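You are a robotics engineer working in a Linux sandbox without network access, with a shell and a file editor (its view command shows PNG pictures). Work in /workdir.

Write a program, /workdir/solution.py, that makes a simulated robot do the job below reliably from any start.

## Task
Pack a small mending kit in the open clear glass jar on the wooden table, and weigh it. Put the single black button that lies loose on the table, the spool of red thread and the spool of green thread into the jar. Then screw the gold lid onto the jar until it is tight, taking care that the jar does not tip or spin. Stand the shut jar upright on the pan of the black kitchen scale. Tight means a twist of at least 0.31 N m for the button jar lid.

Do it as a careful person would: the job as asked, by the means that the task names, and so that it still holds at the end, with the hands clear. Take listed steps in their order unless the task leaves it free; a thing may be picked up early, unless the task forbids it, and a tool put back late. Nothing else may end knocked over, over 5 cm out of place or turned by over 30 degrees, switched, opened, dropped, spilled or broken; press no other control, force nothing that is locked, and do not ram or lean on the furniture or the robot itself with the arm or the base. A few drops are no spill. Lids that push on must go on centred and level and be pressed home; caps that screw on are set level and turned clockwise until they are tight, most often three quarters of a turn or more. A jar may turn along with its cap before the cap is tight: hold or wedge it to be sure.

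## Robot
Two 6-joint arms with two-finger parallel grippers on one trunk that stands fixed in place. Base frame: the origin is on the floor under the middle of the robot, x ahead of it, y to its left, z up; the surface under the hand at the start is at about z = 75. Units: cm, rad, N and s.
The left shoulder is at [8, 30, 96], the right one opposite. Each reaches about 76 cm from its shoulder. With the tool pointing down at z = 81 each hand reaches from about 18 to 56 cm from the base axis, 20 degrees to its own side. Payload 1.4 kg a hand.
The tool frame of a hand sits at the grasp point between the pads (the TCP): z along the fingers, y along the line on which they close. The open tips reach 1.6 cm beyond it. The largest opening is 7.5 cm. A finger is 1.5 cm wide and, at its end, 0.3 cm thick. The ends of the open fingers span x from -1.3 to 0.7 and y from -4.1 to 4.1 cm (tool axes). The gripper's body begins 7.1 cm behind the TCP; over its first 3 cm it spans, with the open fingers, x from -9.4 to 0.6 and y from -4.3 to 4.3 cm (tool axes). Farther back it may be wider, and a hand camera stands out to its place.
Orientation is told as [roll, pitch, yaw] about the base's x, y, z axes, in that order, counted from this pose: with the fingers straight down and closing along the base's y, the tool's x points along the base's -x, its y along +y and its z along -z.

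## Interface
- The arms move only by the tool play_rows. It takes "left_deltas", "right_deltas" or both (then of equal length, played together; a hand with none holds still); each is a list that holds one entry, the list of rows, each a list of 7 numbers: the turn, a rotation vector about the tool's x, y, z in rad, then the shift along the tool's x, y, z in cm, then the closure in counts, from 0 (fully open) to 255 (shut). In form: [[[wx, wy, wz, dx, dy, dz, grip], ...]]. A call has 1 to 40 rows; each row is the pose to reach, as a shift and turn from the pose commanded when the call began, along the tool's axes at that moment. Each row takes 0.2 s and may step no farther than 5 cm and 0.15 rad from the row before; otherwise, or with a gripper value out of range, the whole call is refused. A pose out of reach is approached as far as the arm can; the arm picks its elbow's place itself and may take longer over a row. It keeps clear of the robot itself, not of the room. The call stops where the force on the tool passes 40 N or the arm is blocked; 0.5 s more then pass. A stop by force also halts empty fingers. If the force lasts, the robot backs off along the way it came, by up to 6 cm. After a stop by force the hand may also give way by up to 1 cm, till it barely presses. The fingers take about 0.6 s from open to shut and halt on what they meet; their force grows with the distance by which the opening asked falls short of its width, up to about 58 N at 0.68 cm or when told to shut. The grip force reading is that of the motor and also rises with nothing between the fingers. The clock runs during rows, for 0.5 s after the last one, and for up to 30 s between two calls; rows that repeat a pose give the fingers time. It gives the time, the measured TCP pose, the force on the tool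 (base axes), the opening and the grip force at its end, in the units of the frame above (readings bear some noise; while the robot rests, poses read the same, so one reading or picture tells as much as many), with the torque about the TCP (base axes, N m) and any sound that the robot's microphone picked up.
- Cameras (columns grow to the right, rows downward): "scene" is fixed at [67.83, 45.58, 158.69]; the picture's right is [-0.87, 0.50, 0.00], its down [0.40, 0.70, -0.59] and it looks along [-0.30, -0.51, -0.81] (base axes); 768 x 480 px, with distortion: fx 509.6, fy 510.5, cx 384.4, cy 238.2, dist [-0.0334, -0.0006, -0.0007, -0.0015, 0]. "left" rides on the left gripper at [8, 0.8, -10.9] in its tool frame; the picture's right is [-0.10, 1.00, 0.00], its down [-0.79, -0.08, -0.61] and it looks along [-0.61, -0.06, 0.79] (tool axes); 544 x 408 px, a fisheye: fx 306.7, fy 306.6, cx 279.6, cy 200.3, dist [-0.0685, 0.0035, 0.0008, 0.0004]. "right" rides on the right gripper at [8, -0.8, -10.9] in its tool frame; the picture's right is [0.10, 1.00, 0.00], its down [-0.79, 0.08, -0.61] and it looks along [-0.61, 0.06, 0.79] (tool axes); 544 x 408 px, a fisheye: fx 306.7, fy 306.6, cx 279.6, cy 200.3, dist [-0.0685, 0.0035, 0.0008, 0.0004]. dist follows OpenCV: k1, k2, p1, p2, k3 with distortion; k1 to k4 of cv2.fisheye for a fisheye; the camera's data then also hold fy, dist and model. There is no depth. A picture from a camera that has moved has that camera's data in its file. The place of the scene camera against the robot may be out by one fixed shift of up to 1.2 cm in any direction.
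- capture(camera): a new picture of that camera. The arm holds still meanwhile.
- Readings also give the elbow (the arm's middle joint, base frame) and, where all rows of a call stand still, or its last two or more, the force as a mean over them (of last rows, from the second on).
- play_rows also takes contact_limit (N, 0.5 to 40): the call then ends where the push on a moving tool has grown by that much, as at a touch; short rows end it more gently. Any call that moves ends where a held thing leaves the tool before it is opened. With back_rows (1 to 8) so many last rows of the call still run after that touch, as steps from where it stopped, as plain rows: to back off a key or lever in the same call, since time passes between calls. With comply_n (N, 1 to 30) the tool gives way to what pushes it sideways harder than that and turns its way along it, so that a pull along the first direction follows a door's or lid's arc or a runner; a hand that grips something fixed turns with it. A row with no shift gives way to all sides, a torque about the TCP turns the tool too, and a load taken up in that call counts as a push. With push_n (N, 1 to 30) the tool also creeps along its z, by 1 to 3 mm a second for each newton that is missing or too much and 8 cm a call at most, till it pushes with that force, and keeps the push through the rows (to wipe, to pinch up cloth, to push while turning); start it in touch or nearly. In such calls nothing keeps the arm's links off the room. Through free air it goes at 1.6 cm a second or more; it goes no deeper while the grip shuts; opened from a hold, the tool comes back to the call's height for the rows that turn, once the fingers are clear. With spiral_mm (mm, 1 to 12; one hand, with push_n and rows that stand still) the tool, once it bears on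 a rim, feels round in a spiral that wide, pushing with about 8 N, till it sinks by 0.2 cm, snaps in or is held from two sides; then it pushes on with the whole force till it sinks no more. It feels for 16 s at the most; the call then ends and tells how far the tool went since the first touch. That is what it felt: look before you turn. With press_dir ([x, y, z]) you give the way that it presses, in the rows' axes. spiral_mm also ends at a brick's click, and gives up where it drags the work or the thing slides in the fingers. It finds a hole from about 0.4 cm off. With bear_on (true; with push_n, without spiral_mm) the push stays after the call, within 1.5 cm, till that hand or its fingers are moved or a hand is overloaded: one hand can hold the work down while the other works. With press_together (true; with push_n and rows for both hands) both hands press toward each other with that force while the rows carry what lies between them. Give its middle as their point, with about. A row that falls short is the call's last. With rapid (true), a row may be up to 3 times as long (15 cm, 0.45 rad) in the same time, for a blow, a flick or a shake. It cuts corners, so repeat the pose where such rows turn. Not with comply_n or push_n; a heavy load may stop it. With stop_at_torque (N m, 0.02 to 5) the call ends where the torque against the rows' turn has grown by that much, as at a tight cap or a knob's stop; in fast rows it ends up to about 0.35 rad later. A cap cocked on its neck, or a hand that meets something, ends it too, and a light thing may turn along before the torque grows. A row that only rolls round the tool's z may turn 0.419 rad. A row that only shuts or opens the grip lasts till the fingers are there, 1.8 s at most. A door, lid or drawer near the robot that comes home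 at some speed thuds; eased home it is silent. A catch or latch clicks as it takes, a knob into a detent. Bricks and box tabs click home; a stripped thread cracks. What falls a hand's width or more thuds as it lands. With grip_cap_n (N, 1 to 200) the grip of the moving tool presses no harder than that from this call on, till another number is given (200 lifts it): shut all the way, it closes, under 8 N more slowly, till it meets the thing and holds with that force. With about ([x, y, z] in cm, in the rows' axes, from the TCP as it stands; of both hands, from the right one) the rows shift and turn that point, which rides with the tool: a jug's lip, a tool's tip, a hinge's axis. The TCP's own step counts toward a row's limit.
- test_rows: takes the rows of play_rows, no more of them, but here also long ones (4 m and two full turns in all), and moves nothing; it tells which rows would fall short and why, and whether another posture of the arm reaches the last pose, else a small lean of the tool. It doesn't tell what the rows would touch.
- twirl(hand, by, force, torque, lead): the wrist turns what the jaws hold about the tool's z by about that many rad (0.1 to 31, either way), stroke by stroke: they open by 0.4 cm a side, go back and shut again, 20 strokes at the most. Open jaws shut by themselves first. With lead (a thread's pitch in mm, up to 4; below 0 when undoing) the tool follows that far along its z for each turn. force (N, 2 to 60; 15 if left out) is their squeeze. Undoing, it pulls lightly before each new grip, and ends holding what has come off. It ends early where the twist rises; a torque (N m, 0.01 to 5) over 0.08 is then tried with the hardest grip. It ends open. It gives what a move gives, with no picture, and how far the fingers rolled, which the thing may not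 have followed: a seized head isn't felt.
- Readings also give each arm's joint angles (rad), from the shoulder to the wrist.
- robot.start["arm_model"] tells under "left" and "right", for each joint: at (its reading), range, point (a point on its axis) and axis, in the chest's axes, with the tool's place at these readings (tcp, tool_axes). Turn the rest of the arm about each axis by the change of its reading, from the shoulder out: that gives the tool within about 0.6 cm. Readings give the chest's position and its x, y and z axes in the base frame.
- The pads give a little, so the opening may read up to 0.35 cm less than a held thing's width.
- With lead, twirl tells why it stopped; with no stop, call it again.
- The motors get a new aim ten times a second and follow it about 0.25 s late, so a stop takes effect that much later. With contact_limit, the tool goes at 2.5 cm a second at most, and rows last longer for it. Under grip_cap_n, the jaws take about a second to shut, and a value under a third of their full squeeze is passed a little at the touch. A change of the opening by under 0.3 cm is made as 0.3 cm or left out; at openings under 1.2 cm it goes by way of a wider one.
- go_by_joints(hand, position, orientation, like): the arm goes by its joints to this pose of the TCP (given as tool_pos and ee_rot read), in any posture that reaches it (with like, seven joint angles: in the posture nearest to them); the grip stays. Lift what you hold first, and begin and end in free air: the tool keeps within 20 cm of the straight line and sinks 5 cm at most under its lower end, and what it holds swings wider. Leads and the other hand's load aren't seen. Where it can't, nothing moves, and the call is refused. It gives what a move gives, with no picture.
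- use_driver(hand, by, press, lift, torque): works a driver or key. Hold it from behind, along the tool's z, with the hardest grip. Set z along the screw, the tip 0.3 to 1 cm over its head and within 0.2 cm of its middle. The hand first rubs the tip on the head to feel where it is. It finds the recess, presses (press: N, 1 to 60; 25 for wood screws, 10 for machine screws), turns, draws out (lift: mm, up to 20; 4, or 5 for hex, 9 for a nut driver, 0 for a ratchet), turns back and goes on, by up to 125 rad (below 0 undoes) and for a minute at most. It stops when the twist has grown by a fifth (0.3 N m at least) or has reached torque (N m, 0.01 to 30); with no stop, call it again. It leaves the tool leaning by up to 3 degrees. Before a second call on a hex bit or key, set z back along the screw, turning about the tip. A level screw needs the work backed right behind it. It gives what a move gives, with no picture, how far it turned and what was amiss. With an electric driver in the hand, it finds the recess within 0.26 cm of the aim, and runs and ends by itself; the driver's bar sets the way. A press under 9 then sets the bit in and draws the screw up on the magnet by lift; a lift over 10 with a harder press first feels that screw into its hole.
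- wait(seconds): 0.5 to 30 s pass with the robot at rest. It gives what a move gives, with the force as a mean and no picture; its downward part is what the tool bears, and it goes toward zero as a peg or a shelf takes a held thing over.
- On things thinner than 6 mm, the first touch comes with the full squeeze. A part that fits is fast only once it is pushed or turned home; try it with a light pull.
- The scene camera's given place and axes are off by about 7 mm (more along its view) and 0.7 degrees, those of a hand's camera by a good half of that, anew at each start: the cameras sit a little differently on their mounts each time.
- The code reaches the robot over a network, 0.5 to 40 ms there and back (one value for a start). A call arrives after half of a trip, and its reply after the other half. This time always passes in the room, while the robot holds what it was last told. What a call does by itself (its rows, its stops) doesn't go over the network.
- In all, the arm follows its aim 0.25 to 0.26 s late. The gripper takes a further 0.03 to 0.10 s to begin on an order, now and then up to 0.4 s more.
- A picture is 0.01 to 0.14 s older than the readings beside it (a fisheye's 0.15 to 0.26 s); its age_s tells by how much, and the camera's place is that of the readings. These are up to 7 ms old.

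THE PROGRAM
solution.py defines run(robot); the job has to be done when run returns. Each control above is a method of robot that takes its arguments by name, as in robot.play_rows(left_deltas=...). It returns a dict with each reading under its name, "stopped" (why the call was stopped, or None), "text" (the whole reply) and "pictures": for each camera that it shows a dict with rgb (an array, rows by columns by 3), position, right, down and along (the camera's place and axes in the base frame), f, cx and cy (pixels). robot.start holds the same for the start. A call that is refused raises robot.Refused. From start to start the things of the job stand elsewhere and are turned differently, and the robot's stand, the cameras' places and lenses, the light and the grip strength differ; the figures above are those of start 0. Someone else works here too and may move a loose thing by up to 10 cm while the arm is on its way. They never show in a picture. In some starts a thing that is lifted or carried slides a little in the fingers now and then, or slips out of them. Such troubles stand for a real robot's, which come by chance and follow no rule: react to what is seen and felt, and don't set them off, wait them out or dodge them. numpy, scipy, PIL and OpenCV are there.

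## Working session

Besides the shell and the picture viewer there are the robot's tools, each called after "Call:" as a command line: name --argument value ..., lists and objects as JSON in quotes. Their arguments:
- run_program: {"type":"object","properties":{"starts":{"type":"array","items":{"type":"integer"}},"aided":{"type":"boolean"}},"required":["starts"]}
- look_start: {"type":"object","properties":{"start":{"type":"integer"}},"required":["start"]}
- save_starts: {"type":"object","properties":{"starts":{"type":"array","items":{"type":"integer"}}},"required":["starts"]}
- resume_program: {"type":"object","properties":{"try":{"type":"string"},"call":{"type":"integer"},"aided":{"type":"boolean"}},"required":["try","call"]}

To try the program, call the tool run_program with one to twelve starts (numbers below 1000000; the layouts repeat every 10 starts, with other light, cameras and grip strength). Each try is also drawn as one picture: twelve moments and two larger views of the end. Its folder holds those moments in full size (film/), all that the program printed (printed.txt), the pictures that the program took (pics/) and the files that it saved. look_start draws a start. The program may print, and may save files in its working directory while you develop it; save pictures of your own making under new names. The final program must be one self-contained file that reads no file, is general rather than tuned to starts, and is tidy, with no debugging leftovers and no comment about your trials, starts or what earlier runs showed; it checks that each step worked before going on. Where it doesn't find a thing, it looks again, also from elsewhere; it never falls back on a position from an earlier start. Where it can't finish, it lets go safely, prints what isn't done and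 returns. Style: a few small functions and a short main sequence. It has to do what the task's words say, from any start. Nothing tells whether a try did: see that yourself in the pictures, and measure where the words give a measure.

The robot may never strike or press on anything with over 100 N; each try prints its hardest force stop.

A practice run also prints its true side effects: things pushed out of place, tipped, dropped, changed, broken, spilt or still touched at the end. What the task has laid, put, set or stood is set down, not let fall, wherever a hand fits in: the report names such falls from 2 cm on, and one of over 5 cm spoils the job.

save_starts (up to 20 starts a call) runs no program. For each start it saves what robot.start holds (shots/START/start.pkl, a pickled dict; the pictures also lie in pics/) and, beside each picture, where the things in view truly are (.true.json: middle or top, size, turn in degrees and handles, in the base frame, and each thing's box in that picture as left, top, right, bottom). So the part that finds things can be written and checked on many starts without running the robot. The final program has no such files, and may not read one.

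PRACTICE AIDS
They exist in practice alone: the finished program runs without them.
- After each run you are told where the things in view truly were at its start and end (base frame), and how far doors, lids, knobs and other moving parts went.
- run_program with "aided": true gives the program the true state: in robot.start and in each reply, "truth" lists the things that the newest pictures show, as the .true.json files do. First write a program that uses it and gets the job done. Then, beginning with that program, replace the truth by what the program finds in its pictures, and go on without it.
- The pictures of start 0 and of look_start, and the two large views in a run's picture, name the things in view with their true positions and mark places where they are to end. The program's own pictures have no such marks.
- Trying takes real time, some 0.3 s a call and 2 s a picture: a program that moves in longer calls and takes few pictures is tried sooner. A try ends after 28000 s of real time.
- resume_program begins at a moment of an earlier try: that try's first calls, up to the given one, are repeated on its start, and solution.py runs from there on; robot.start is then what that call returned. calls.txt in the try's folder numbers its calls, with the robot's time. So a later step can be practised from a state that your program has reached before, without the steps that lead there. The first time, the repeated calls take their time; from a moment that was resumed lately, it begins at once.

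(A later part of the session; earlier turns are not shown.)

```bash
cd /workdir && ls && cat mk.sh && cat devhead.py && wc -l src/*.py
```

```text
__pycache__
caps.py
collect.py
data.py
dev.py
devhead.py
ev.py
ev2.py
ev3.py
geo.py
kin.py
mk.sh
mont.py
o1.txt
off.py
old
pics
reg.pkl
runs
shots
solution.py
src
start0
t12.py
t13.py
t14.py
v
vis.py
x0.py
#!/bin/bash
# mk.sh [dev script]: builds solution.py
if [ -n "$1" ]; then cat src/*.py devhead.py $1 > solution.py; else cat src/*.py | grep -v '# dev$' > solution.py; fi
python3 -m py_compile solution.py && wc -l solution.py

# ======== dev
import pickle, sys, io
REPLAY = None
np.set_printoptions(suppress=True, linewidth=220, precision=2)
LOG = []
class Spy:
    def __init__(s, robot):
        s.robot, s.start, s.Refused, s.truth, s.n = robot, robot.start, robot.Refused, {}, 0
        s.old = []; global SPY; SPY = s
        if REPLAY:
            d = '/workdir/runs/' + REPLAY[0]; s.old = pickle.load(open(d + '/log.pkl', 'rb'))[:REPLAY[1]]
            try: s.start = pickle.load(open(d + '/start.pkl', 'rb'))
            except OSError: s.start = pickle.load(open('/workdir/shots/%s/start.pkl' % d.split('start')[-1], 'rb'))
            sys.stdout, s.out = io.StringIO(), sys.stdout
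        pickle.dump({a: ({c: dict(p) for c, p in b.items()} if a == 'pictures' else b) for a, b in s.start.items()}, open('start.pkl', 'wb'))
        s.note(s.start)
    def note(s, r):
        T = r.get('truth')
        if T:
            s.last = T['things'] if isinstance(T, dict) else T
    def true(s, name):
        return [(t.get('centre', t.get('top')), t.get('yaw'), t.get('tilt')) for t in s.last if t['name'] == name and not (name == 'button' and t['centre'][1] > 20)]
    def __getattr__(s, name):
        def call(**k):
            if s.n < len(s.old):
                assert s.old[s.n]['name'] == name, (s.n, name, s.old[s.n]['name'])
                r = s.old[s.n]['r']
                if s.n == len(s.old) - 1: sys.stdout = s.out
            else: r = getattr(s.robot, name)(**k)
            s.n += 1; s.note(r); s.t = r.get('t', getattr(s, 't', 0))
            LOG.append(dict(name=name, args=k, r={a: ({c: dict(p) for c, p in b.items()} if a == 'pictures' else b) for a, b in r.items()}))
            if name not in ('capture', 'test_rows'):
                x = [t for t in r['text'].split('\n') if t and not t.startswith(('left_', 'right_', 'chest', 't:', 'truth')) and 'joints allow' not in t]
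                if x or r['stopped']: trace('!', r['stopped'] or x[0][-110:])
            return r
        return call
TRACE = []
def trace(*a):
    f = lambda x: '%.2f' % x if isinstance(x, (float, np.floating)) or getattr(x, 'shape', 1) == () else '[' + ' '.join(map(f, x)) + ']' if isinstance(x, (list, tuple, np.ndarray)) else str(x)
    TRACE.append(f"#{SPY.n} t{getattr(SPY, 't', 0):.0f} " + ' '.join(map(f, a)))
P = lambda *a: np.array(a, float)
job = run
def run(robot):
    robot = Spy(robot)
    try: job(robot)
    finally:
        pickle.dump(LOG, open('log.pkl', 'wb')); open('trace.txt', 'w').write('\n'.join(TRACE) + '\n')
   62 src/a_head.py
  109 src/b_view.py
  164 src/c_find.py
   24 src/d_shape.py
  177 src/e_hand.py
   90 src/f_desk.py
  381 src/g_job.py
 1007 total
```

```bash
cd /workdir && cat src/a_head.py src/b_view.py src/c_find.py src/d_shape.py
```

```text
"""Packs the button and the two spools into the jar, screws the lid on and stands the jar on the scale.

The arms' readings are off by centimetres and degrees, so every picture from a hand is matched to
the grain of the table as the scene camera sees it. That tells where the hand truly is, and things
are then found in the pictures by their known shapes. Lengths are in cm and angles in degrees.
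"""
from functools import partial

import cv2
import numpy as np
from scipy.optimize import minimize
from scipy.spatial.transform import Rotation

TABLE = 75.0
UP = np.array([0.0, 0.0, 1.0])
RING_RADIUS, RING_HEIGHT = 2.845, 8.2  # the gold collar under the jar's neck
JAR_RADIUS, JAR_HEIGHT = 3.6, 9.8
LID_RADIUS, LID_HEIGHT = 3.05, 1.5
SEATED_HEIGHT, SHUT_HEIGHT = 10.45, 10.15  # of the lid's top: at the start of the thread, and tight
SPOOL_RADIUS, SPOOL_HEIGHT = 1.4, 4.3
SCALE_HEIGHT, PAN_OFFSET = 1.8, 1.8  # the pan's middle lies that far beyond the scale's
TRUNK_FRONT, TRUNK_TOP = 16.3, 85.0
TRAVEL_HEIGHT = 16.0  # over the table; a held thing then clears the jar
TIGHT = 0.5  # N m; 0.31 is asked for, and the readings may be off by 0.1


class Failed(Exception):
    """A step could not be done."""


def flat(heading):
    """The level unit vector, or vectors, of a heading."""
    angle = np.radians(heading)
    return np.stack([np.cos(angle), np.sin(angle), 0 * angle], -1)


def circle(count):
    return flat(np.arange(count) * 360 / count)


def unit(vectors):
    return vectors / np.linalg.norm(vectors, axis=-1, keepdims=True)


def turn(vector):
    return Rotation.from_rotvec(vector).as_matrix()


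def grid(centre, reach, step):
    """Points on a level square about the centre."""
    ticks = np.arange(-reach, reach + 1e-6, step)
    return centre + np.stack(np.meshgrid(ticks, ticks, [0.0], indexing="ij"), -1)[:, :, 0]


def blur(image, sigma):
    return cv2.GaussianBlur(image, (0, 0), sigma)


def ramp(value, zero, one):
    return np.clip((value - zero) / (one - zero), 0, 1)


# ---------------------------------------------------------------- pictures

class View:
    """A picture and its camera. Colours are brightness, warmth and greenness, counted from the wood's."""

    def __init__(self, picture, position=None, axes=None):
        self.picture = picture
        self.position = np.array(picture["position"], float) if position is None else position
        self.axes = camera_axes(picture) if axes is None else axes
        red, green, blue = blur(np.log(picture["rgb"].astype(np.float32) + 4), 0.6).transpose(2, 0, 1)
        self.image = np.dstack([(red + green + blue) / 3, red - blue, green - (red + blue) / 2])
        table = self.colours(grid(np.array([40.0, 0.0, TABLE]), 24, 0.5)).reshape(-1, 3)
        table = table[(table[:, 0] > 3.4) & (table[:, 1] > 0.25)]
        self.image -= np.median(table, 0) if len(table) > 50 else np.array([4.9, 0.65, 0.07], np.float32)
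        wood = (abs(blur(self.image, 0.8)) < [0.6, 0.22, 0.07]).all(-1).astype(np.float32)
        self.wood = np.dstack([self.image[..., 0], cv2.erode(wood, np.ones((5, 5)), borderValue=0)])

    def hide(self, parts):
        """Blanks what lies behind these convex parts, each given by points on it."""
        hidden = np.zeros(self.image.shape[:2], np.uint8)
        for points in parts:
            pixels = project(self.picture, (points - self.position) @ self.axes)
            cv2.fillConvexPoly(hidden, cv2.convexHull(pixels.astype(np.int32)), 1)
        self.image[cv2.dilate(hidden, np.ones((5, 5))) > 0] = np.nan

    def colours(self, points, image=None):
        """What the picture shows at these points; NaN outside it."""
        pixels = project(self.picture, (points - self.position) @ self.axes).astype(np.float32)
        pixels = pixels.reshape(len(points), -1, 2)
        found = cv2.remap(self.image if image is None else image, pixels, None, cv2.INTER_LINEAR,
                          borderValue=(np.nan,) * 3)
        return found.reshape(points.shape[:-1] + (-1,))

    def grain(self, points):
        """The wood's fine pattern on a grid of table points, and where bare wood is seen."""
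        seen = np.nan_to_num(self.colours(points, self.wood))
        bare = (seen[..., 1] > 0.99).astype(np.float32)

        def smooth(values, sigma):
            return blur(values * bare, sigma) / (blur(bare, sigma) + 1e-6)

        band = smooth(seen[..., 0], 1) - smooth(seen[..., 0], 4)
        return bare * band / np.sqrt(smooth(band ** 2, 8) + 0.005 ** 2), bare

    def register(self, scene):
        """Moves this camera till its grain lies on the scene camera's; tells whether that worked."""
        middle = self.position + self.axes[:, 2] * 20 * np.sqrt(1 + self.axes[2, 2])
        middle[2] = TABLE
        points = grid(middle, 24, 0.3)
        fit = cv2.matchTemplate(np.pad(scene.grain(points)[0], 17), self.grain(points)[0], cv2.TM_CCORR)
        self.position = self.position + 0.3 * np.append(np.array(np.unravel_index(fit.argmax(), fit.shape)) - 17, 0)
        for step in (0.5, 0.28, 0.16):
            points = grid(middle, 24, step)
            wanted, known = scene.grain(points)
            for _ in range(10):
                seen, bare = self.grain(points)
                both = cv2.erode(bare * known, np.ones((3, 3)))
                use = both > 0
                if use.sum() * step ** 2 < 100:
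                    return False
                weight = 1 / (0.15 + blur((seen - wanted) ** 2 * both, 3) / (blur(both, 3) + 1e-6))[use] ** 2
                rays = points[use] - self.position
                slope = np.stack(np.gradient((seen + wanted) / 2, step), -1)[use]
                slope = np.column_stack([slope, -(slope * rays[:, :2]).sum(1) / rays[:, 2]])
                jacobian = np.hstack([slope, np.cross(rays, slope)])
                normal = (jacobian.T * weight) @ jacobian + np.diag([10] * 3 + [4000] * 3)
                change = 1.5 * np.linalg.solve(normal, jacobian.T @ (weight * (seen - wanted)[use]))
                self.position, self.axes = self.position + change[:3], turn(change[3:]) @ self.axes
        self.match = np.corrcoef(seen[use], wanted[use])[0, 1]
        return self.match > 0.55


def camera_axes(picture):
    return Rotation.from_matrix(np.column_stack([picture[key] for key in ("right", "down", "along")])).as_matrix()


def project(picture, points):
    """The pixels of points that are given in the camera's own axes."""
    k, across = picture["dist"], points[..., :2]
    if picture["model"] == "fisheye":
        radius = np.linalg.norm(across, axis=-1, keepdims=True) + 1e-9
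        angle = np.arctan2(radius, points[..., 2:])
        across = across / radius * angle * np.polyval([k[3], k[2], k[1], k[0], 1], angle ** 2)
    else:
        across = across / np.maximum(points[..., 2:], 1e-3)
        square = np.minimum((across ** 2).sum(-1, keepdims=True), 2)
        skew = np.array([k[3], k[2]])
        across = across * (np.polyval([k[4], k[1], k[0], 1], square) + 2 * (across @ skew)[..., None]) + square * skew
    return across * [picture["f"], picture["fy"]] + [picture["cx"], picture["cy"]]


def camera_mount(pictures, mount, axes):
    """Where a hand's camera truly sits in the tool frame, from the open fingertips in its pictures."""
    tips = np.array([[0.58, -3.88, 1.1], [0.58, 3.88, 1.1]])
    light = np.max([picture["rgb"].mean(-1) for picture in pictures], 0)
    seen = []
    for column, row in np.round(project(pictures[0], (tips - mount) @ axes)).astype(int):
        patch = cv2.resize(light[row - 25:row + 45, column - 30:column + 30], None, fx=5, fy=5,
                           interpolation=cv2.INTER_CUBIC)
        dark = (patch < np.percentile(patch, [5, 60]).mean()).astype(np.uint8)
        _, labels, stats, _ = cv2.connectedComponentsWithStats(dark)
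        rows, columns = np.nonzero(labels == 1 + stats[1:, cv2.CC_STAT_AREA].argmax())
        end = rows < rows.min() + 25
        seen.append([column - 30.4 + columns[end].mean() / 5, row - 25.4 + rows[end].mean() / 5])
    fit = minimize(lambda place: ((project(pictures[0], (tips - place) @ axes) - seen) ** 2).sum(), mount)
    trace("mount", fit.x - mount, fit.fun)  # dev
    return fit.x if fit.fun < 16 and np.linalg.norm(fit.x - mount) < 2.2 else mount


# ---------------------------------------------------------------- finding things
# A score tells for each of many places, from 0 to 1, how much the thing seems to be there.

def contrast(colours):
    return np.linalg.norm(colours * [1, 1, 4], axis=-1)


def mean(values):
    """The mean over a thing's sample points; those outside the picture count as nothing."""
    return np.nan_to_num(values).reshape(len(values), -1).mean(1)


def around(view, places, radius, count=24):
    return view.colours(places[:, None] + radius * circle(count))


def closed(values):
    """The mean over the weaker half of an outline, so that an open one counts little."""
    return np.sort(np.nan_to_num(values), axis=1)[:, :values.shape[1] // 2].mean(1)


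def neutral(colours):
    """How surely a colour is white, grey or black."""
    return ramp(abs(colours[..., 1] + 0.3), 0.38, 0.22) * ramp(abs(colours[..., 2] + 0.05), 0.16, 0.08)


def gold(colours):
    """How surely a colour is gold, or its glare."""
    return np.maximum(ramp(colours[..., 2], 0.0, 0.05) * ramp(colours[..., 1], -0.3, -0.1), ramp(colours[..., 0], 0.15, 0.3))


def button_score(view, places, _heading):
    core, inside, outside = (around(view, places, radius, 16) for radius in (0.4, 0.8, 1.4))
    step = outside - inside
    edge = np.tanh(step[..., 0] + step[..., 1]).clip(0) * ramp(outside[..., 0], -1.0, -0.6)
    return closed(edge) * mean(neutral(core) * ramp(core[..., 0], 0.1, -0.2))


def ring_score(view, places, _heading):
    width = max(0.3, np.linalg.norm(view.position - places.mean(0)) * 2.5 / view.picture["f"])
    inner, ring, outer = (around(view, places, RING_RADIUS + shift, 48) for shift in (-width, 0, width))
    ridge = contrast(ring - (inner + outer) / 2) - contrast(inner - outer) / 2
    return mean(np.tanh(ridge / 0.35).clip(-0.2) * ramp(np.maximum(inner, outer)[..., 0], -1.1, -0.7))


def lid_score(view, places, _heading):
    core, inside, outside = (around(view, places, radius, 48) for radius in (2.1, LID_RADIUS - 0.35, LID_RADIUS + 0.25))
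    edge = np.tanh((contrast(inside - outside) - contrast(inside - core)) / 0.4).clip(0)
    return mean(gold(core)) * (closed(edge) + mean(edge)) / 2


def rim_score(view, places, axis):
    """Sharper than lid_score, for a lid seen from near by: the edges of its top and of its side."""
    sight = places.mean(0) - view.position
    ways = unit(np.cross(axis, circle(64)))
    near = ways[ways @ unit(sight - (sight @ axis) * axis) < -0.4]
    points = np.vstack([ways * (LID_RADIUS - 0.03), near * LID_RADIUS - LID_HEIGHT * axis])
    pixel = unit(np.cross(np.cross(axis, points), sight)) * np.linalg.norm(sight) / view.picture["f"]
    one, other = (view.colours(places[:, None] + points + side * pixel) for side in (-1, 1))
    return mean(np.tanh(contrast(one - other) / 0.5))


def spool_score(thread):
    """The score of a spool with such thread: upright if the heading is None, else lying along it."""
    def score(view, places, heading):
        axis = UP if heading is None else flat(heading)
        sight = unit(view.position - places)
        side = unit(np.cross(axis, sight))
        frame = np.stack([np.broadcast_to(axis, side.shape) * np.sign(sight @ axis + 1e-9)[:, None],
                          side, np.cross(side, axis)], 1)

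        def at(points):
            return view.colours(places[:, None] + np.array(points) @ frame)

        band = thread(at([(a, 1.2 * np.sin(b), 1.2 * np.cos(b)) for a in (-1.5, -0.7, 0.1) for b in (-0.7, 0, 0.7)]))
        beside = thread(at([(a, b, 0) for a in (-1.2, 0, 1.2) for b in (-1.65, 1.65)] + [(-2.5, 0, 1.4)]))
        face, past = (at([(2.13, *(radius * way[:2])) for way in circle(16)]) for radius in (1.05, 1.65))
        white = neutral(face) * ramp(face[..., 0], -0.7, -0.3)
        edge = mean(np.tanh(contrast(face - past) / 0.5) * white)
        return np.sqrt(mean(band)) * (1 - mean(beside)) * (0.15 + 0.85 * edge)
    return score


def red_thread(colours):
    return ramp(colours[..., 2], -0.15, -0.3) * ramp(colours[..., 1], 0.3, 0.6)


def green_thread(colours):
    return ramp(colours[..., 2], 0.18, 0.32) * ramp(colours[..., 1], -0.7, -0.5)


def scale_score(view, places, heading):
    """The place is the middle of the scale's top; the heading leads from its display to its pan."""
    def at(points):
        return view.colours(places[:, None] + np.array(points) @ flat(np.array([heading, heading + 90])))

    def outline(length, width):
        return at([(a * length, b) for a in (-1, 1) for b in (-6, -4, 4, 6)]
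                  + [(a, b * width) for a in (-8, -4, 0, 4, 8) for b in (-1, 1)])

    inside, outside = outline(10.4, 7.9), outline(11.8, 9.3)
    display = at([(-8.6, b) for b in (-2.4, -1.8, 1.8, 2.4)]) - at([(-6.2, b) for b in (-2.4, -1.8, 1.8, 2.4)])
    edge = mean(neutral(inside) * np.tanh((outside - inside)[..., 1] / 0.4).clip(0))
    return edge * (0.6 + 0.4 * mean(ramp(display[..., 0], 0.05, 0.25)))


def rate(score, view, places, pose):
    return np.concatenate([score(view, part, pose) for part in np.array_split(places, 1 + len(places) // 4000)])


def pinpoint(score, view, place, reach=0.5, axis=UP):
    """The best score near a place at any height, and where it is: a round thing's size tells its distance."""
    sight = unit(place - view.position)
    side = unit(np.cross(sight, view.axes[:, 1]))
    for step, count in ((0.08, int(reach / 0.08)), (0.03, 3), (0.01, 3)):
        ticks = np.arange(-count, count + 1) * step
        shifts = np.stack(np.meshgrid(ticks, ticks, 3 * ticks[abs(ticks) < 0.2 + reach / 3]), -1).reshape(-1, 3)
        places = place + shifts @ [side, np.cross(sight, side), sight]
        scores = rate(score, view, places, axis)
        place = places[scores.argmax()]
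    return scores.max(), place


class Thing:
    """Something to look for. Its poses are pairs of a heading and the height of its place over the table."""

    def __init__(self, name, score, least, step, poses, radius, height):
        self.name, self.score, self.least, self.step, self.poses = name, score, least, step, poses
        self.radius, self.height, self.place, self.heading = radius, height, None, None

    def best(self, view, centre, reach):
        """The best score near the centre, with its place and heading."""
        found = []
        for heading, height in self.poses:
            places = grid(np.append(centre[:2], TABLE + height), reach, self.step).reshape(-1, 3)
            scores = rate(self.score, view, places, heading)
            found += [(scores[index], places[index], heading) for index in scores.argsort()[-4:]]
        found = sorted(found, key=lambda entry: -entry[0])[:6]
        return max((self.refine(view, place, heading) for _, place, heading in found), key=lambda entry: entry[0])

    def refine(self, view, place, heading):
        for step in self.step * np.array([1 / 3, 1 / 9, 1 / 27]):
            places = grid(place, 3 * step, step).reshape(-1, 3)
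            headings = [None] if heading is None else heading + np.array([0, -1, 1]) * 15 * step / self.step
            scores = np.array([self.score(view, places, other) for other in headings])
            row, column = np.unravel_index(scores.argmax(), scores.shape)
            place, heading = places[column], headings[row]
        return scores.max(), place, heading

    def find(self, views, reach, centre=None):
        """Looks for the thing where it last was, or about the centre; notes its place and tells whether it was seen."""
        centre = self.place if centre is None else centre
        score, place, heading = max((self.best(view, centre, reach) for view in views), key=lambda entry: entry[0])
        trace("find", self.name, score, place, heading, reach)  # dev
        if score >= self.least:
            self.place, self.heading = place, heading
        return score >= self.least


def spool(colour, thread):
    poses = [(None, SPOOL_HEIGHT / 2)] + [(heading, SPOOL_RADIUS) for heading in np.arange(0.0, 180, 30)]
    return Thing(f"the spool of {colour} thread", spool_score(thread), 0.36, 0.5, poses, 2.0, SPOOL_HEIGHT)


# ---------------------------------------------------------------- the hands

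def block(xs, ys, zs):
    return np.stack(np.meshgrid(*(np.linspace(low, high, 2 + int(high - low)) for low, high in (xs, ys, zs))), -1).reshape(-1, 3)


def gripper_parts(width):
    """Points on the two fingers, on their rail and on the camera, in the tool frame."""
    finger = []
    for z in np.linspace(1.6, -6, 12):
        back = np.interp(z, [-5.1, -4.3, -2.9, -0.8, 1.6], [-9.4, -7, -5, -3, -0.8])
        finger.append(block((back, 0.7), (width / 2, width / 2 + min(2.4, 0.8 - 0.32 * z)), (z, z)))
    finger = np.vstack(finger)
    return finger, finger * [1, -1, 1], block((-9.4, 0.3), (-4.6, 4.6), (-10, -6)), block((7, 9.8), (-2, 2), (-12.8, -10))


def aim(heading, tilt):
    """Tool axes that close level and lean the fingers from straight down toward the heading.

    The camera is then under the hand; with the heading turned round and a tilt below 0 it is on top.
    """
    return Rotation.from_euler("ZY", [heading, 180 - tilt], degrees=True).as_matrix()
```

```bash
cd /workdir && cat src/e_hand.py src/f_desk.py
```

```text
def gap(pose, goal):
    """The shift and the turn (rad) that lead from one pose, a place and its axes, to another."""
    return np.append(goal[0] - pose[0], Rotation.from_matrix(goal[1] @ pose[1].T).as_rotvec())


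def shifted(pose, change):
    return pose[0] + change[:3], turn(change[3:]) @ pose[1]


def raised(pose, rise):
    return pose[0] + rise * UP, pose[1]


def overhead(pose, height=TRAVEL_HEIGHT):
    """The pose, raised to that height over the table if it is lower."""
    return raised(pose, max(0, TABLE + height - pose[0][2]))


class Hand:
    """An arm that learns from its pictures how far its readings are off."""

    def __init__(self, robot, side):
        self.robot, self.side, self.reading = robot, side, robot.start
        self.model = {key: np.array(value) for key, value in robot.start["arm_model"][side].items()}
        self.chest = np.array(robot.start["chest position"])
        picture, (position, axes) = robot.start["pictures"][side], self.read()
        self.mount, self.camera = (picture["position"] - position) @ axes, axes.T @ camera_axes(picture)
        self.offsets, self.doubt = np.zeros(13), np.diag([0.05] * 7 + [1.0] * 3 + [0.015] * 3) ** 2
        self.seen_at, self.grip, self.load_width, self.taken_at = self.value("joint angles"), 0, None, None

    def value(self, name):
        return np.array(self.reading[f"{self.side}_{name}"])

    def read(self):
        return self.value("tool_pos"), Rotation.from_euler("xyz", self.value("ee_rot")).as_matrix() @ aim(0, 0)

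    def pose(self):
        return shifted(self.read(), self.chain(self.value("joint angles"))[1] @ self.offsets)

    def on_side(self, x, y, z, heading, tilt):
        """A pose that is given for the left hand, on this hand's side."""
        sign = 1 if self.side == "left" else -1
        return np.array([x, sign * y, z], float), aim(sign * heading, tilt)

    def bearing(self, place):
        """The heading from the shoulder to a place."""
        x, y, _ = place - self.chest - self.model["point"][0]
        return np.degrees(np.arctan2(y, x))

    def chain(self, angles):
        """The tool's pose at these joint angles, and how it changes with each joint and with the map."""
        rotation, origin, lines = np.eye(3), self.chest, []
        for point, axis, angle in zip(self.model["point"], self.model["axis"], angles - self.model["at"]):
            point, axis = origin + rotation @ point, rotation @ axis
            step = turn(axis * angle)
            rotation, origin = step @ rotation, point + step @ (origin - point)
            lines.append((point, axis))
        tcp, (points, axes) = origin + rotation @ self.model["tcp"], np.array(lines).transpose(1, 0, 2)
        jacobian = np.vstack([np.hstack([np.cross(axes, tcp - points), axes]), np.eye(6)]).T
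        return (tcp, rotation @ self.model["tool_axes"].T), jacobian

    def solve(self, goal):
        """What the readings will be at the goal, and by how much (rad) the joints then clear their ends."""
        angles, (low, high) = self.model["at"], self.model["range"].T
        weights = np.array([1, 1, 1, 20, 20, 20])
        for _ in range(25):
            pose, jacobian = self.chain(angles)
            error, slope = jacobian @ self.offsets, jacobian[:, :7] * weights[:, None]
            miss = gap(shifted(pose, error), goal) * weights
            if np.linalg.norm(miss) < 0.05:
                return shifted(goal, -error), np.minimum(angles - low, high - angles)[high > low].min()
            step = np.linalg.solve(slope.T @ slope + 4 * np.eye(7), slope.T @ miss)
            angles = np.clip(angles + step / max(1, 2 * abs(step).max()), low, high)
        return shifted(goal, -error), -1

    def row(self, goal):
        """The turn and the shift to the goal, in the tool's axes."""
        pose = self.read()
        change = gap(pose, self.solve(goal)[0])
        return np.append(change[3:] @ pose[1], change[:3] @ pose[1])

    def deltas(self, rows):
        return {f"{self.side}_deltas": [[[*map(float, row), self.grip] for row in rows]]}

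    def reaches(self, goals):
        """Tells whether the arm can go through these poses, with some room to spare."""
        if any(self.solve(goal)[1] < 0.08 for goal in goals):
            return False
        nearer = [self.row(shifted(goal, np.array([-0.7, 0, -0.7, 0, 0, 0]))) for goal in goals]
        return "fall short" not in self.robot.test_rows(**self.deltas(nearer))["text"]

    def play(self, rows, **options):
        self.reading = self.robot.play_rows(**self.deltas(rows), **options)
        return not self.reading["stopped"]

    def move(self, goal, speed=20.0):
        """Goes straight to the goal, easing in and out; tells whether nothing stopped it."""
        row = self.row(goal)
        count = int(np.ceil(1.6 * max(np.linalg.norm(row[3:]) / (0.2 * speed), np.linalg.norm(row[:3]) / 0.145, 0.01)))
        parts = (1 - np.cos(np.linspace(0, np.pi, min(count, 39) + 1)[1:])) / 2
        return self.play(np.outer([*parts, 1], row))

    def settle(self, goal, within=0.2, speed=10.0):
        """Goes to the goal and makes up for the joints' lag; tells whether it got there."""
        for tries in range(6):
            miss = np.linalg.norm(gap(self.pose(), goal) * [1, 1, 1, 11, 11, 11])
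            if miss < within or tries == 5:
                return miss < within + 0.4
            if not self.move(goal, speed):
                return False

    def travel(self, goal):
        """Goes up, across and down to the goal; by way of an easy pose if the straight way is out of reach."""
        if not self.settle(overhead(self.pose()), 1.2, 15) and self.reading["stopped"]:
            return False
        if not self.settle(overhead(goal), 1.2, 20):
            easy = self.on_side(34, 20, 95, -15, 15)
            if self.reading["stopped"] or not (self.settle(easy, 2, 20) and self.settle(overhead(goal), 1.2, 20)):
                return False
        return self.settle(goal, 1.2, 15)

    def park(self):
        self.travel(self.on_side(24, 37, 99, 10, 15))

    def touch_down(self, goal):
        """Sinks from over the goal in short steps till the hand, or what it holds, rests on something."""
        stalls = 0
        while stalls < 2 and self.pose()[0][2] > goal[0][2] - 1.5:
            before = self.pose()[0][2]
            if not self.move(raised(goal, before - goal[0][2] - 0.3), 3):
                break
            stalls = stalls + 1 if before - self.pose()[0][2] < 0.1 else 0
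        trace("touch", self.side, self.pose()[0] - goal[0], stalls, self.value("force"))  # dev
        return stalls == 2

    def open(self, width=7.5):
        self.grip, self.load_width, self.taken_at = int(np.clip(255 * (1 - width / 7.5), 0, 255)), None, None
        self.play(np.zeros((3, 6)))

    def shut(self, width, force=200):
        """Shuts the fingers; tells whether they hold something of that width."""
        self.grip, self.load_width = 255, width
        self.play(np.zeros((6, 6)), grip_cap_n=force)
        trace("shut", self.side, self.value("gripper_width"), self.value("finger_force"))  # dev
        return self.holds()

    def holds(self):
        return self.load_width is not None and -0.7 < self.value("gripper_width") - self.load_width < 0.4

    def snap(self):
        return self.robot.capture(camera=self.side)["pictures"][self.side]

    def look(self, scene=None, picture=None):
        """Takes a picture and, if the scene camera's is given, learns from it where the hand is."""
        position, axes = self.pose()
        view = View(picture or self.snap(), position + axes @ self.mount, axes @ self.camera)
        view.hide([position + part @ axes.T for part in gripper_parts(self.value("gripper_width"))[:3]])
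        if scene and view.register(scene):
            axes = view.axes @ self.camera.T
            self.learn(gap(self.pose(), (view.position - axes @ self.mount, axes)))
        else:
            trace("unregistered", self.side, getattr(view, "match", 0)) if scene else 0  # dev
            view.position, view.axes = position + axes @ self.mount, axes @ self.camera
        return view

    def learn(self, error):
        """A step of a Kalman filter for the offsets of the joints and the map, from the error of the pose or the place."""
        angles, count = self.value("joint angles"), len(error)
        jacobian, way = self.chain(angles)[1][:count], np.linalg.norm(angles - self.seen_at)
        trace("fix", self.side, error * [1, 1, 1, 57, 57, 57][:count], way)  # dev
        self.doubt += np.diag([0] * 7 + [0.2] * 3 + [0.005] * 3) ** 2 * (0.1 + way)
        noise = np.diag(([0.03] * 3 + [0.002] * 3)[:count]) ** 2
        gain = self.doubt @ jacobian.T @ np.linalg.inv(jacobian @ self.doubt @ jacobian.T + noise)
        self.offsets = self.offsets + gain @ error
        self.doubt, self.seen_at = self.doubt - gain @ jacobian @ self.doubt, angles


# ---------------------------------------------------------------- the table

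class Desk:
    """The robot and the things of the job, with what is known of their places."""

    def __init__(self, robot):
        self.robot, self.left, self.right = robot, Hand(robot, "left"), Hand(robot, "right")
        self.button = Thing("the button", button_score, 0.38, 0.35, [(None, 0.35)], 1.1, 0.4)
        self.red, self.green = spool("red", red_thread), spool("green", green_thread)
        self.jar = Thing("the jar", ring_score, 0.25, 0.25, [(None, RING_HEIGHT)], JAR_RADIUS, JAR_HEIGHT)
        self.lid = Thing("the lid", lid_score, 0.28, 0.35, [(None, LID_HEIGHT - 0.05)], LID_RADIUS, LID_HEIGHT)
        self.shut_jar = Thing("the shut jar", lid_score, 0.28, 0.35,
                              [(None, SHUT_HEIGHT), (None, SHUT_HEIGHT + SCALE_HEIGHT)], JAR_RADIUS, SHUT_HEIGHT)
        self.scale = Thing("the scale", scale_score, 0.42, 1.2,
                           [(heading, SCALE_HEIGHT) for heading in np.arange(0.0, 360, 15)], 11.0, SCALE_HEIGHT)
        self.loose, self.scene = [self.button, self.red, self.green, self.jar, self.lid], None

    def picture(self):
        return View(self.robot.capture(camera="scene")["pictures"]["scene"])

    def tour(self, hand):
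        """Takes the hand to two places from which it overlooks its side of the table, and yields at each."""
        for pose in ((28, 13, 96, -10, -6), (48, 14, 95, -20, 18)):
            hand.travel(hand.on_side(*pose))
            hand.play(np.zeros((1, 6)))
            yield

    def survey(self):
        """Maps the table, finds out how the hands' cameras sit, and looks for everything."""
        self.left.park()
        self.right.park()
        self.scene, views = self.picture(), []
        for hand in (self.left, self.right):
            views += [hand.look(self.scene) for _ in self.tour(hand)]
            pictures = [self.robot.start["pictures"][hand.side]] + [view.picture for view in views[-2:]]
            hand.mount = camera_mount(pictures, hand.mount, hand.camera)
            hand.look(self.scene, views[-1].picture)
            if hand is self.left:
                hand.park()
        for thing in self.loose:
            if not thing.find(views + [self.scene], 32, np.array([40.0, -6.0])):
                self.search(thing)

    def search(self, thing):
        """Looks all over the table for a thing, with the scene camera and the hands that are not holding the jar."""
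        views = []
        for hand, other in ((self.right, self.left), (self.left, self.right)):
            if self.jar_is_held() and hand is self.right:
                continue
            if not self.jar_is_held():
                other.park()
            views += [hand.look(self.scene) for _ in self.tour(hand)]
            hand.park()
        if not thing.find(views + [self.picture()], 42, np.array([50.0, -4.0])):
            raise Failed(f"{thing.name} is not to be seen")

    def jar_is_held(self):
        return self.right.holds() and self.right.load_width == 2 * JAR_RADIUS

    def track(self, view, but):
        """Follows the things that stand in the way, in case they have been moved."""
        for thing in self.loose:
            if thing is not but and thing.height > 2 and not (thing is self.jar and self.jar_is_held()):
                thing.find([view], 1.5) or thing.find([view], 11)

    def clearance(self, pose, width, but):
        """How far the gripper in this pose keeps from the trunk, the other hand and the things on the table."""
        points = pose[0] + np.vstack(gripper_parts(width)) @ pose[1].T
        posts = [(thing.place, thing.radius, thing.height) for thing in self.loose
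                 if thing is not but and thing.place is not None]
        if self.jar_is_held():
            position, axes = self.right.pose()
            posts += [(position, 4.5, 10), (position - 10 * axes[:, 2], 5, 25), (position + axes @ self.right.mount, 2, 22)]
        gaps = [np.maximum(np.linalg.norm((points - place)[:, :2], axis=1) - radius, points[:, 2] - TABLE - height)
                for place, radius, height in posts]
        return np.min(gaps + [np.maximum(points[:, 0] - TRUNK_FRONT, points[:, 2] - TRUNK_TOP)])

    def choose(self, hand, options, width, but):
        """Of options, each a cost and the poses of a way down, the cheapest that is clear and within reach."""
        rated = []
        for cost, poses, *rest in options:
            room = min(self.clearance(pose, width, but) for pose in poses)
            rated.append((cost + 2 * max(0, 2 - room), room, poses, *rest))
        for cost, room, poses, *rest in sorted(rated, key=lambda entry: entry[0]):
            if room > 0.2 and hand.reaches([overhead(poses[0]), *poses]):
                trace("choose", cost, room, rest)  # dev
                return poses, *rest
        raise Failed(f"there is no room to get at {but.name}")
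```

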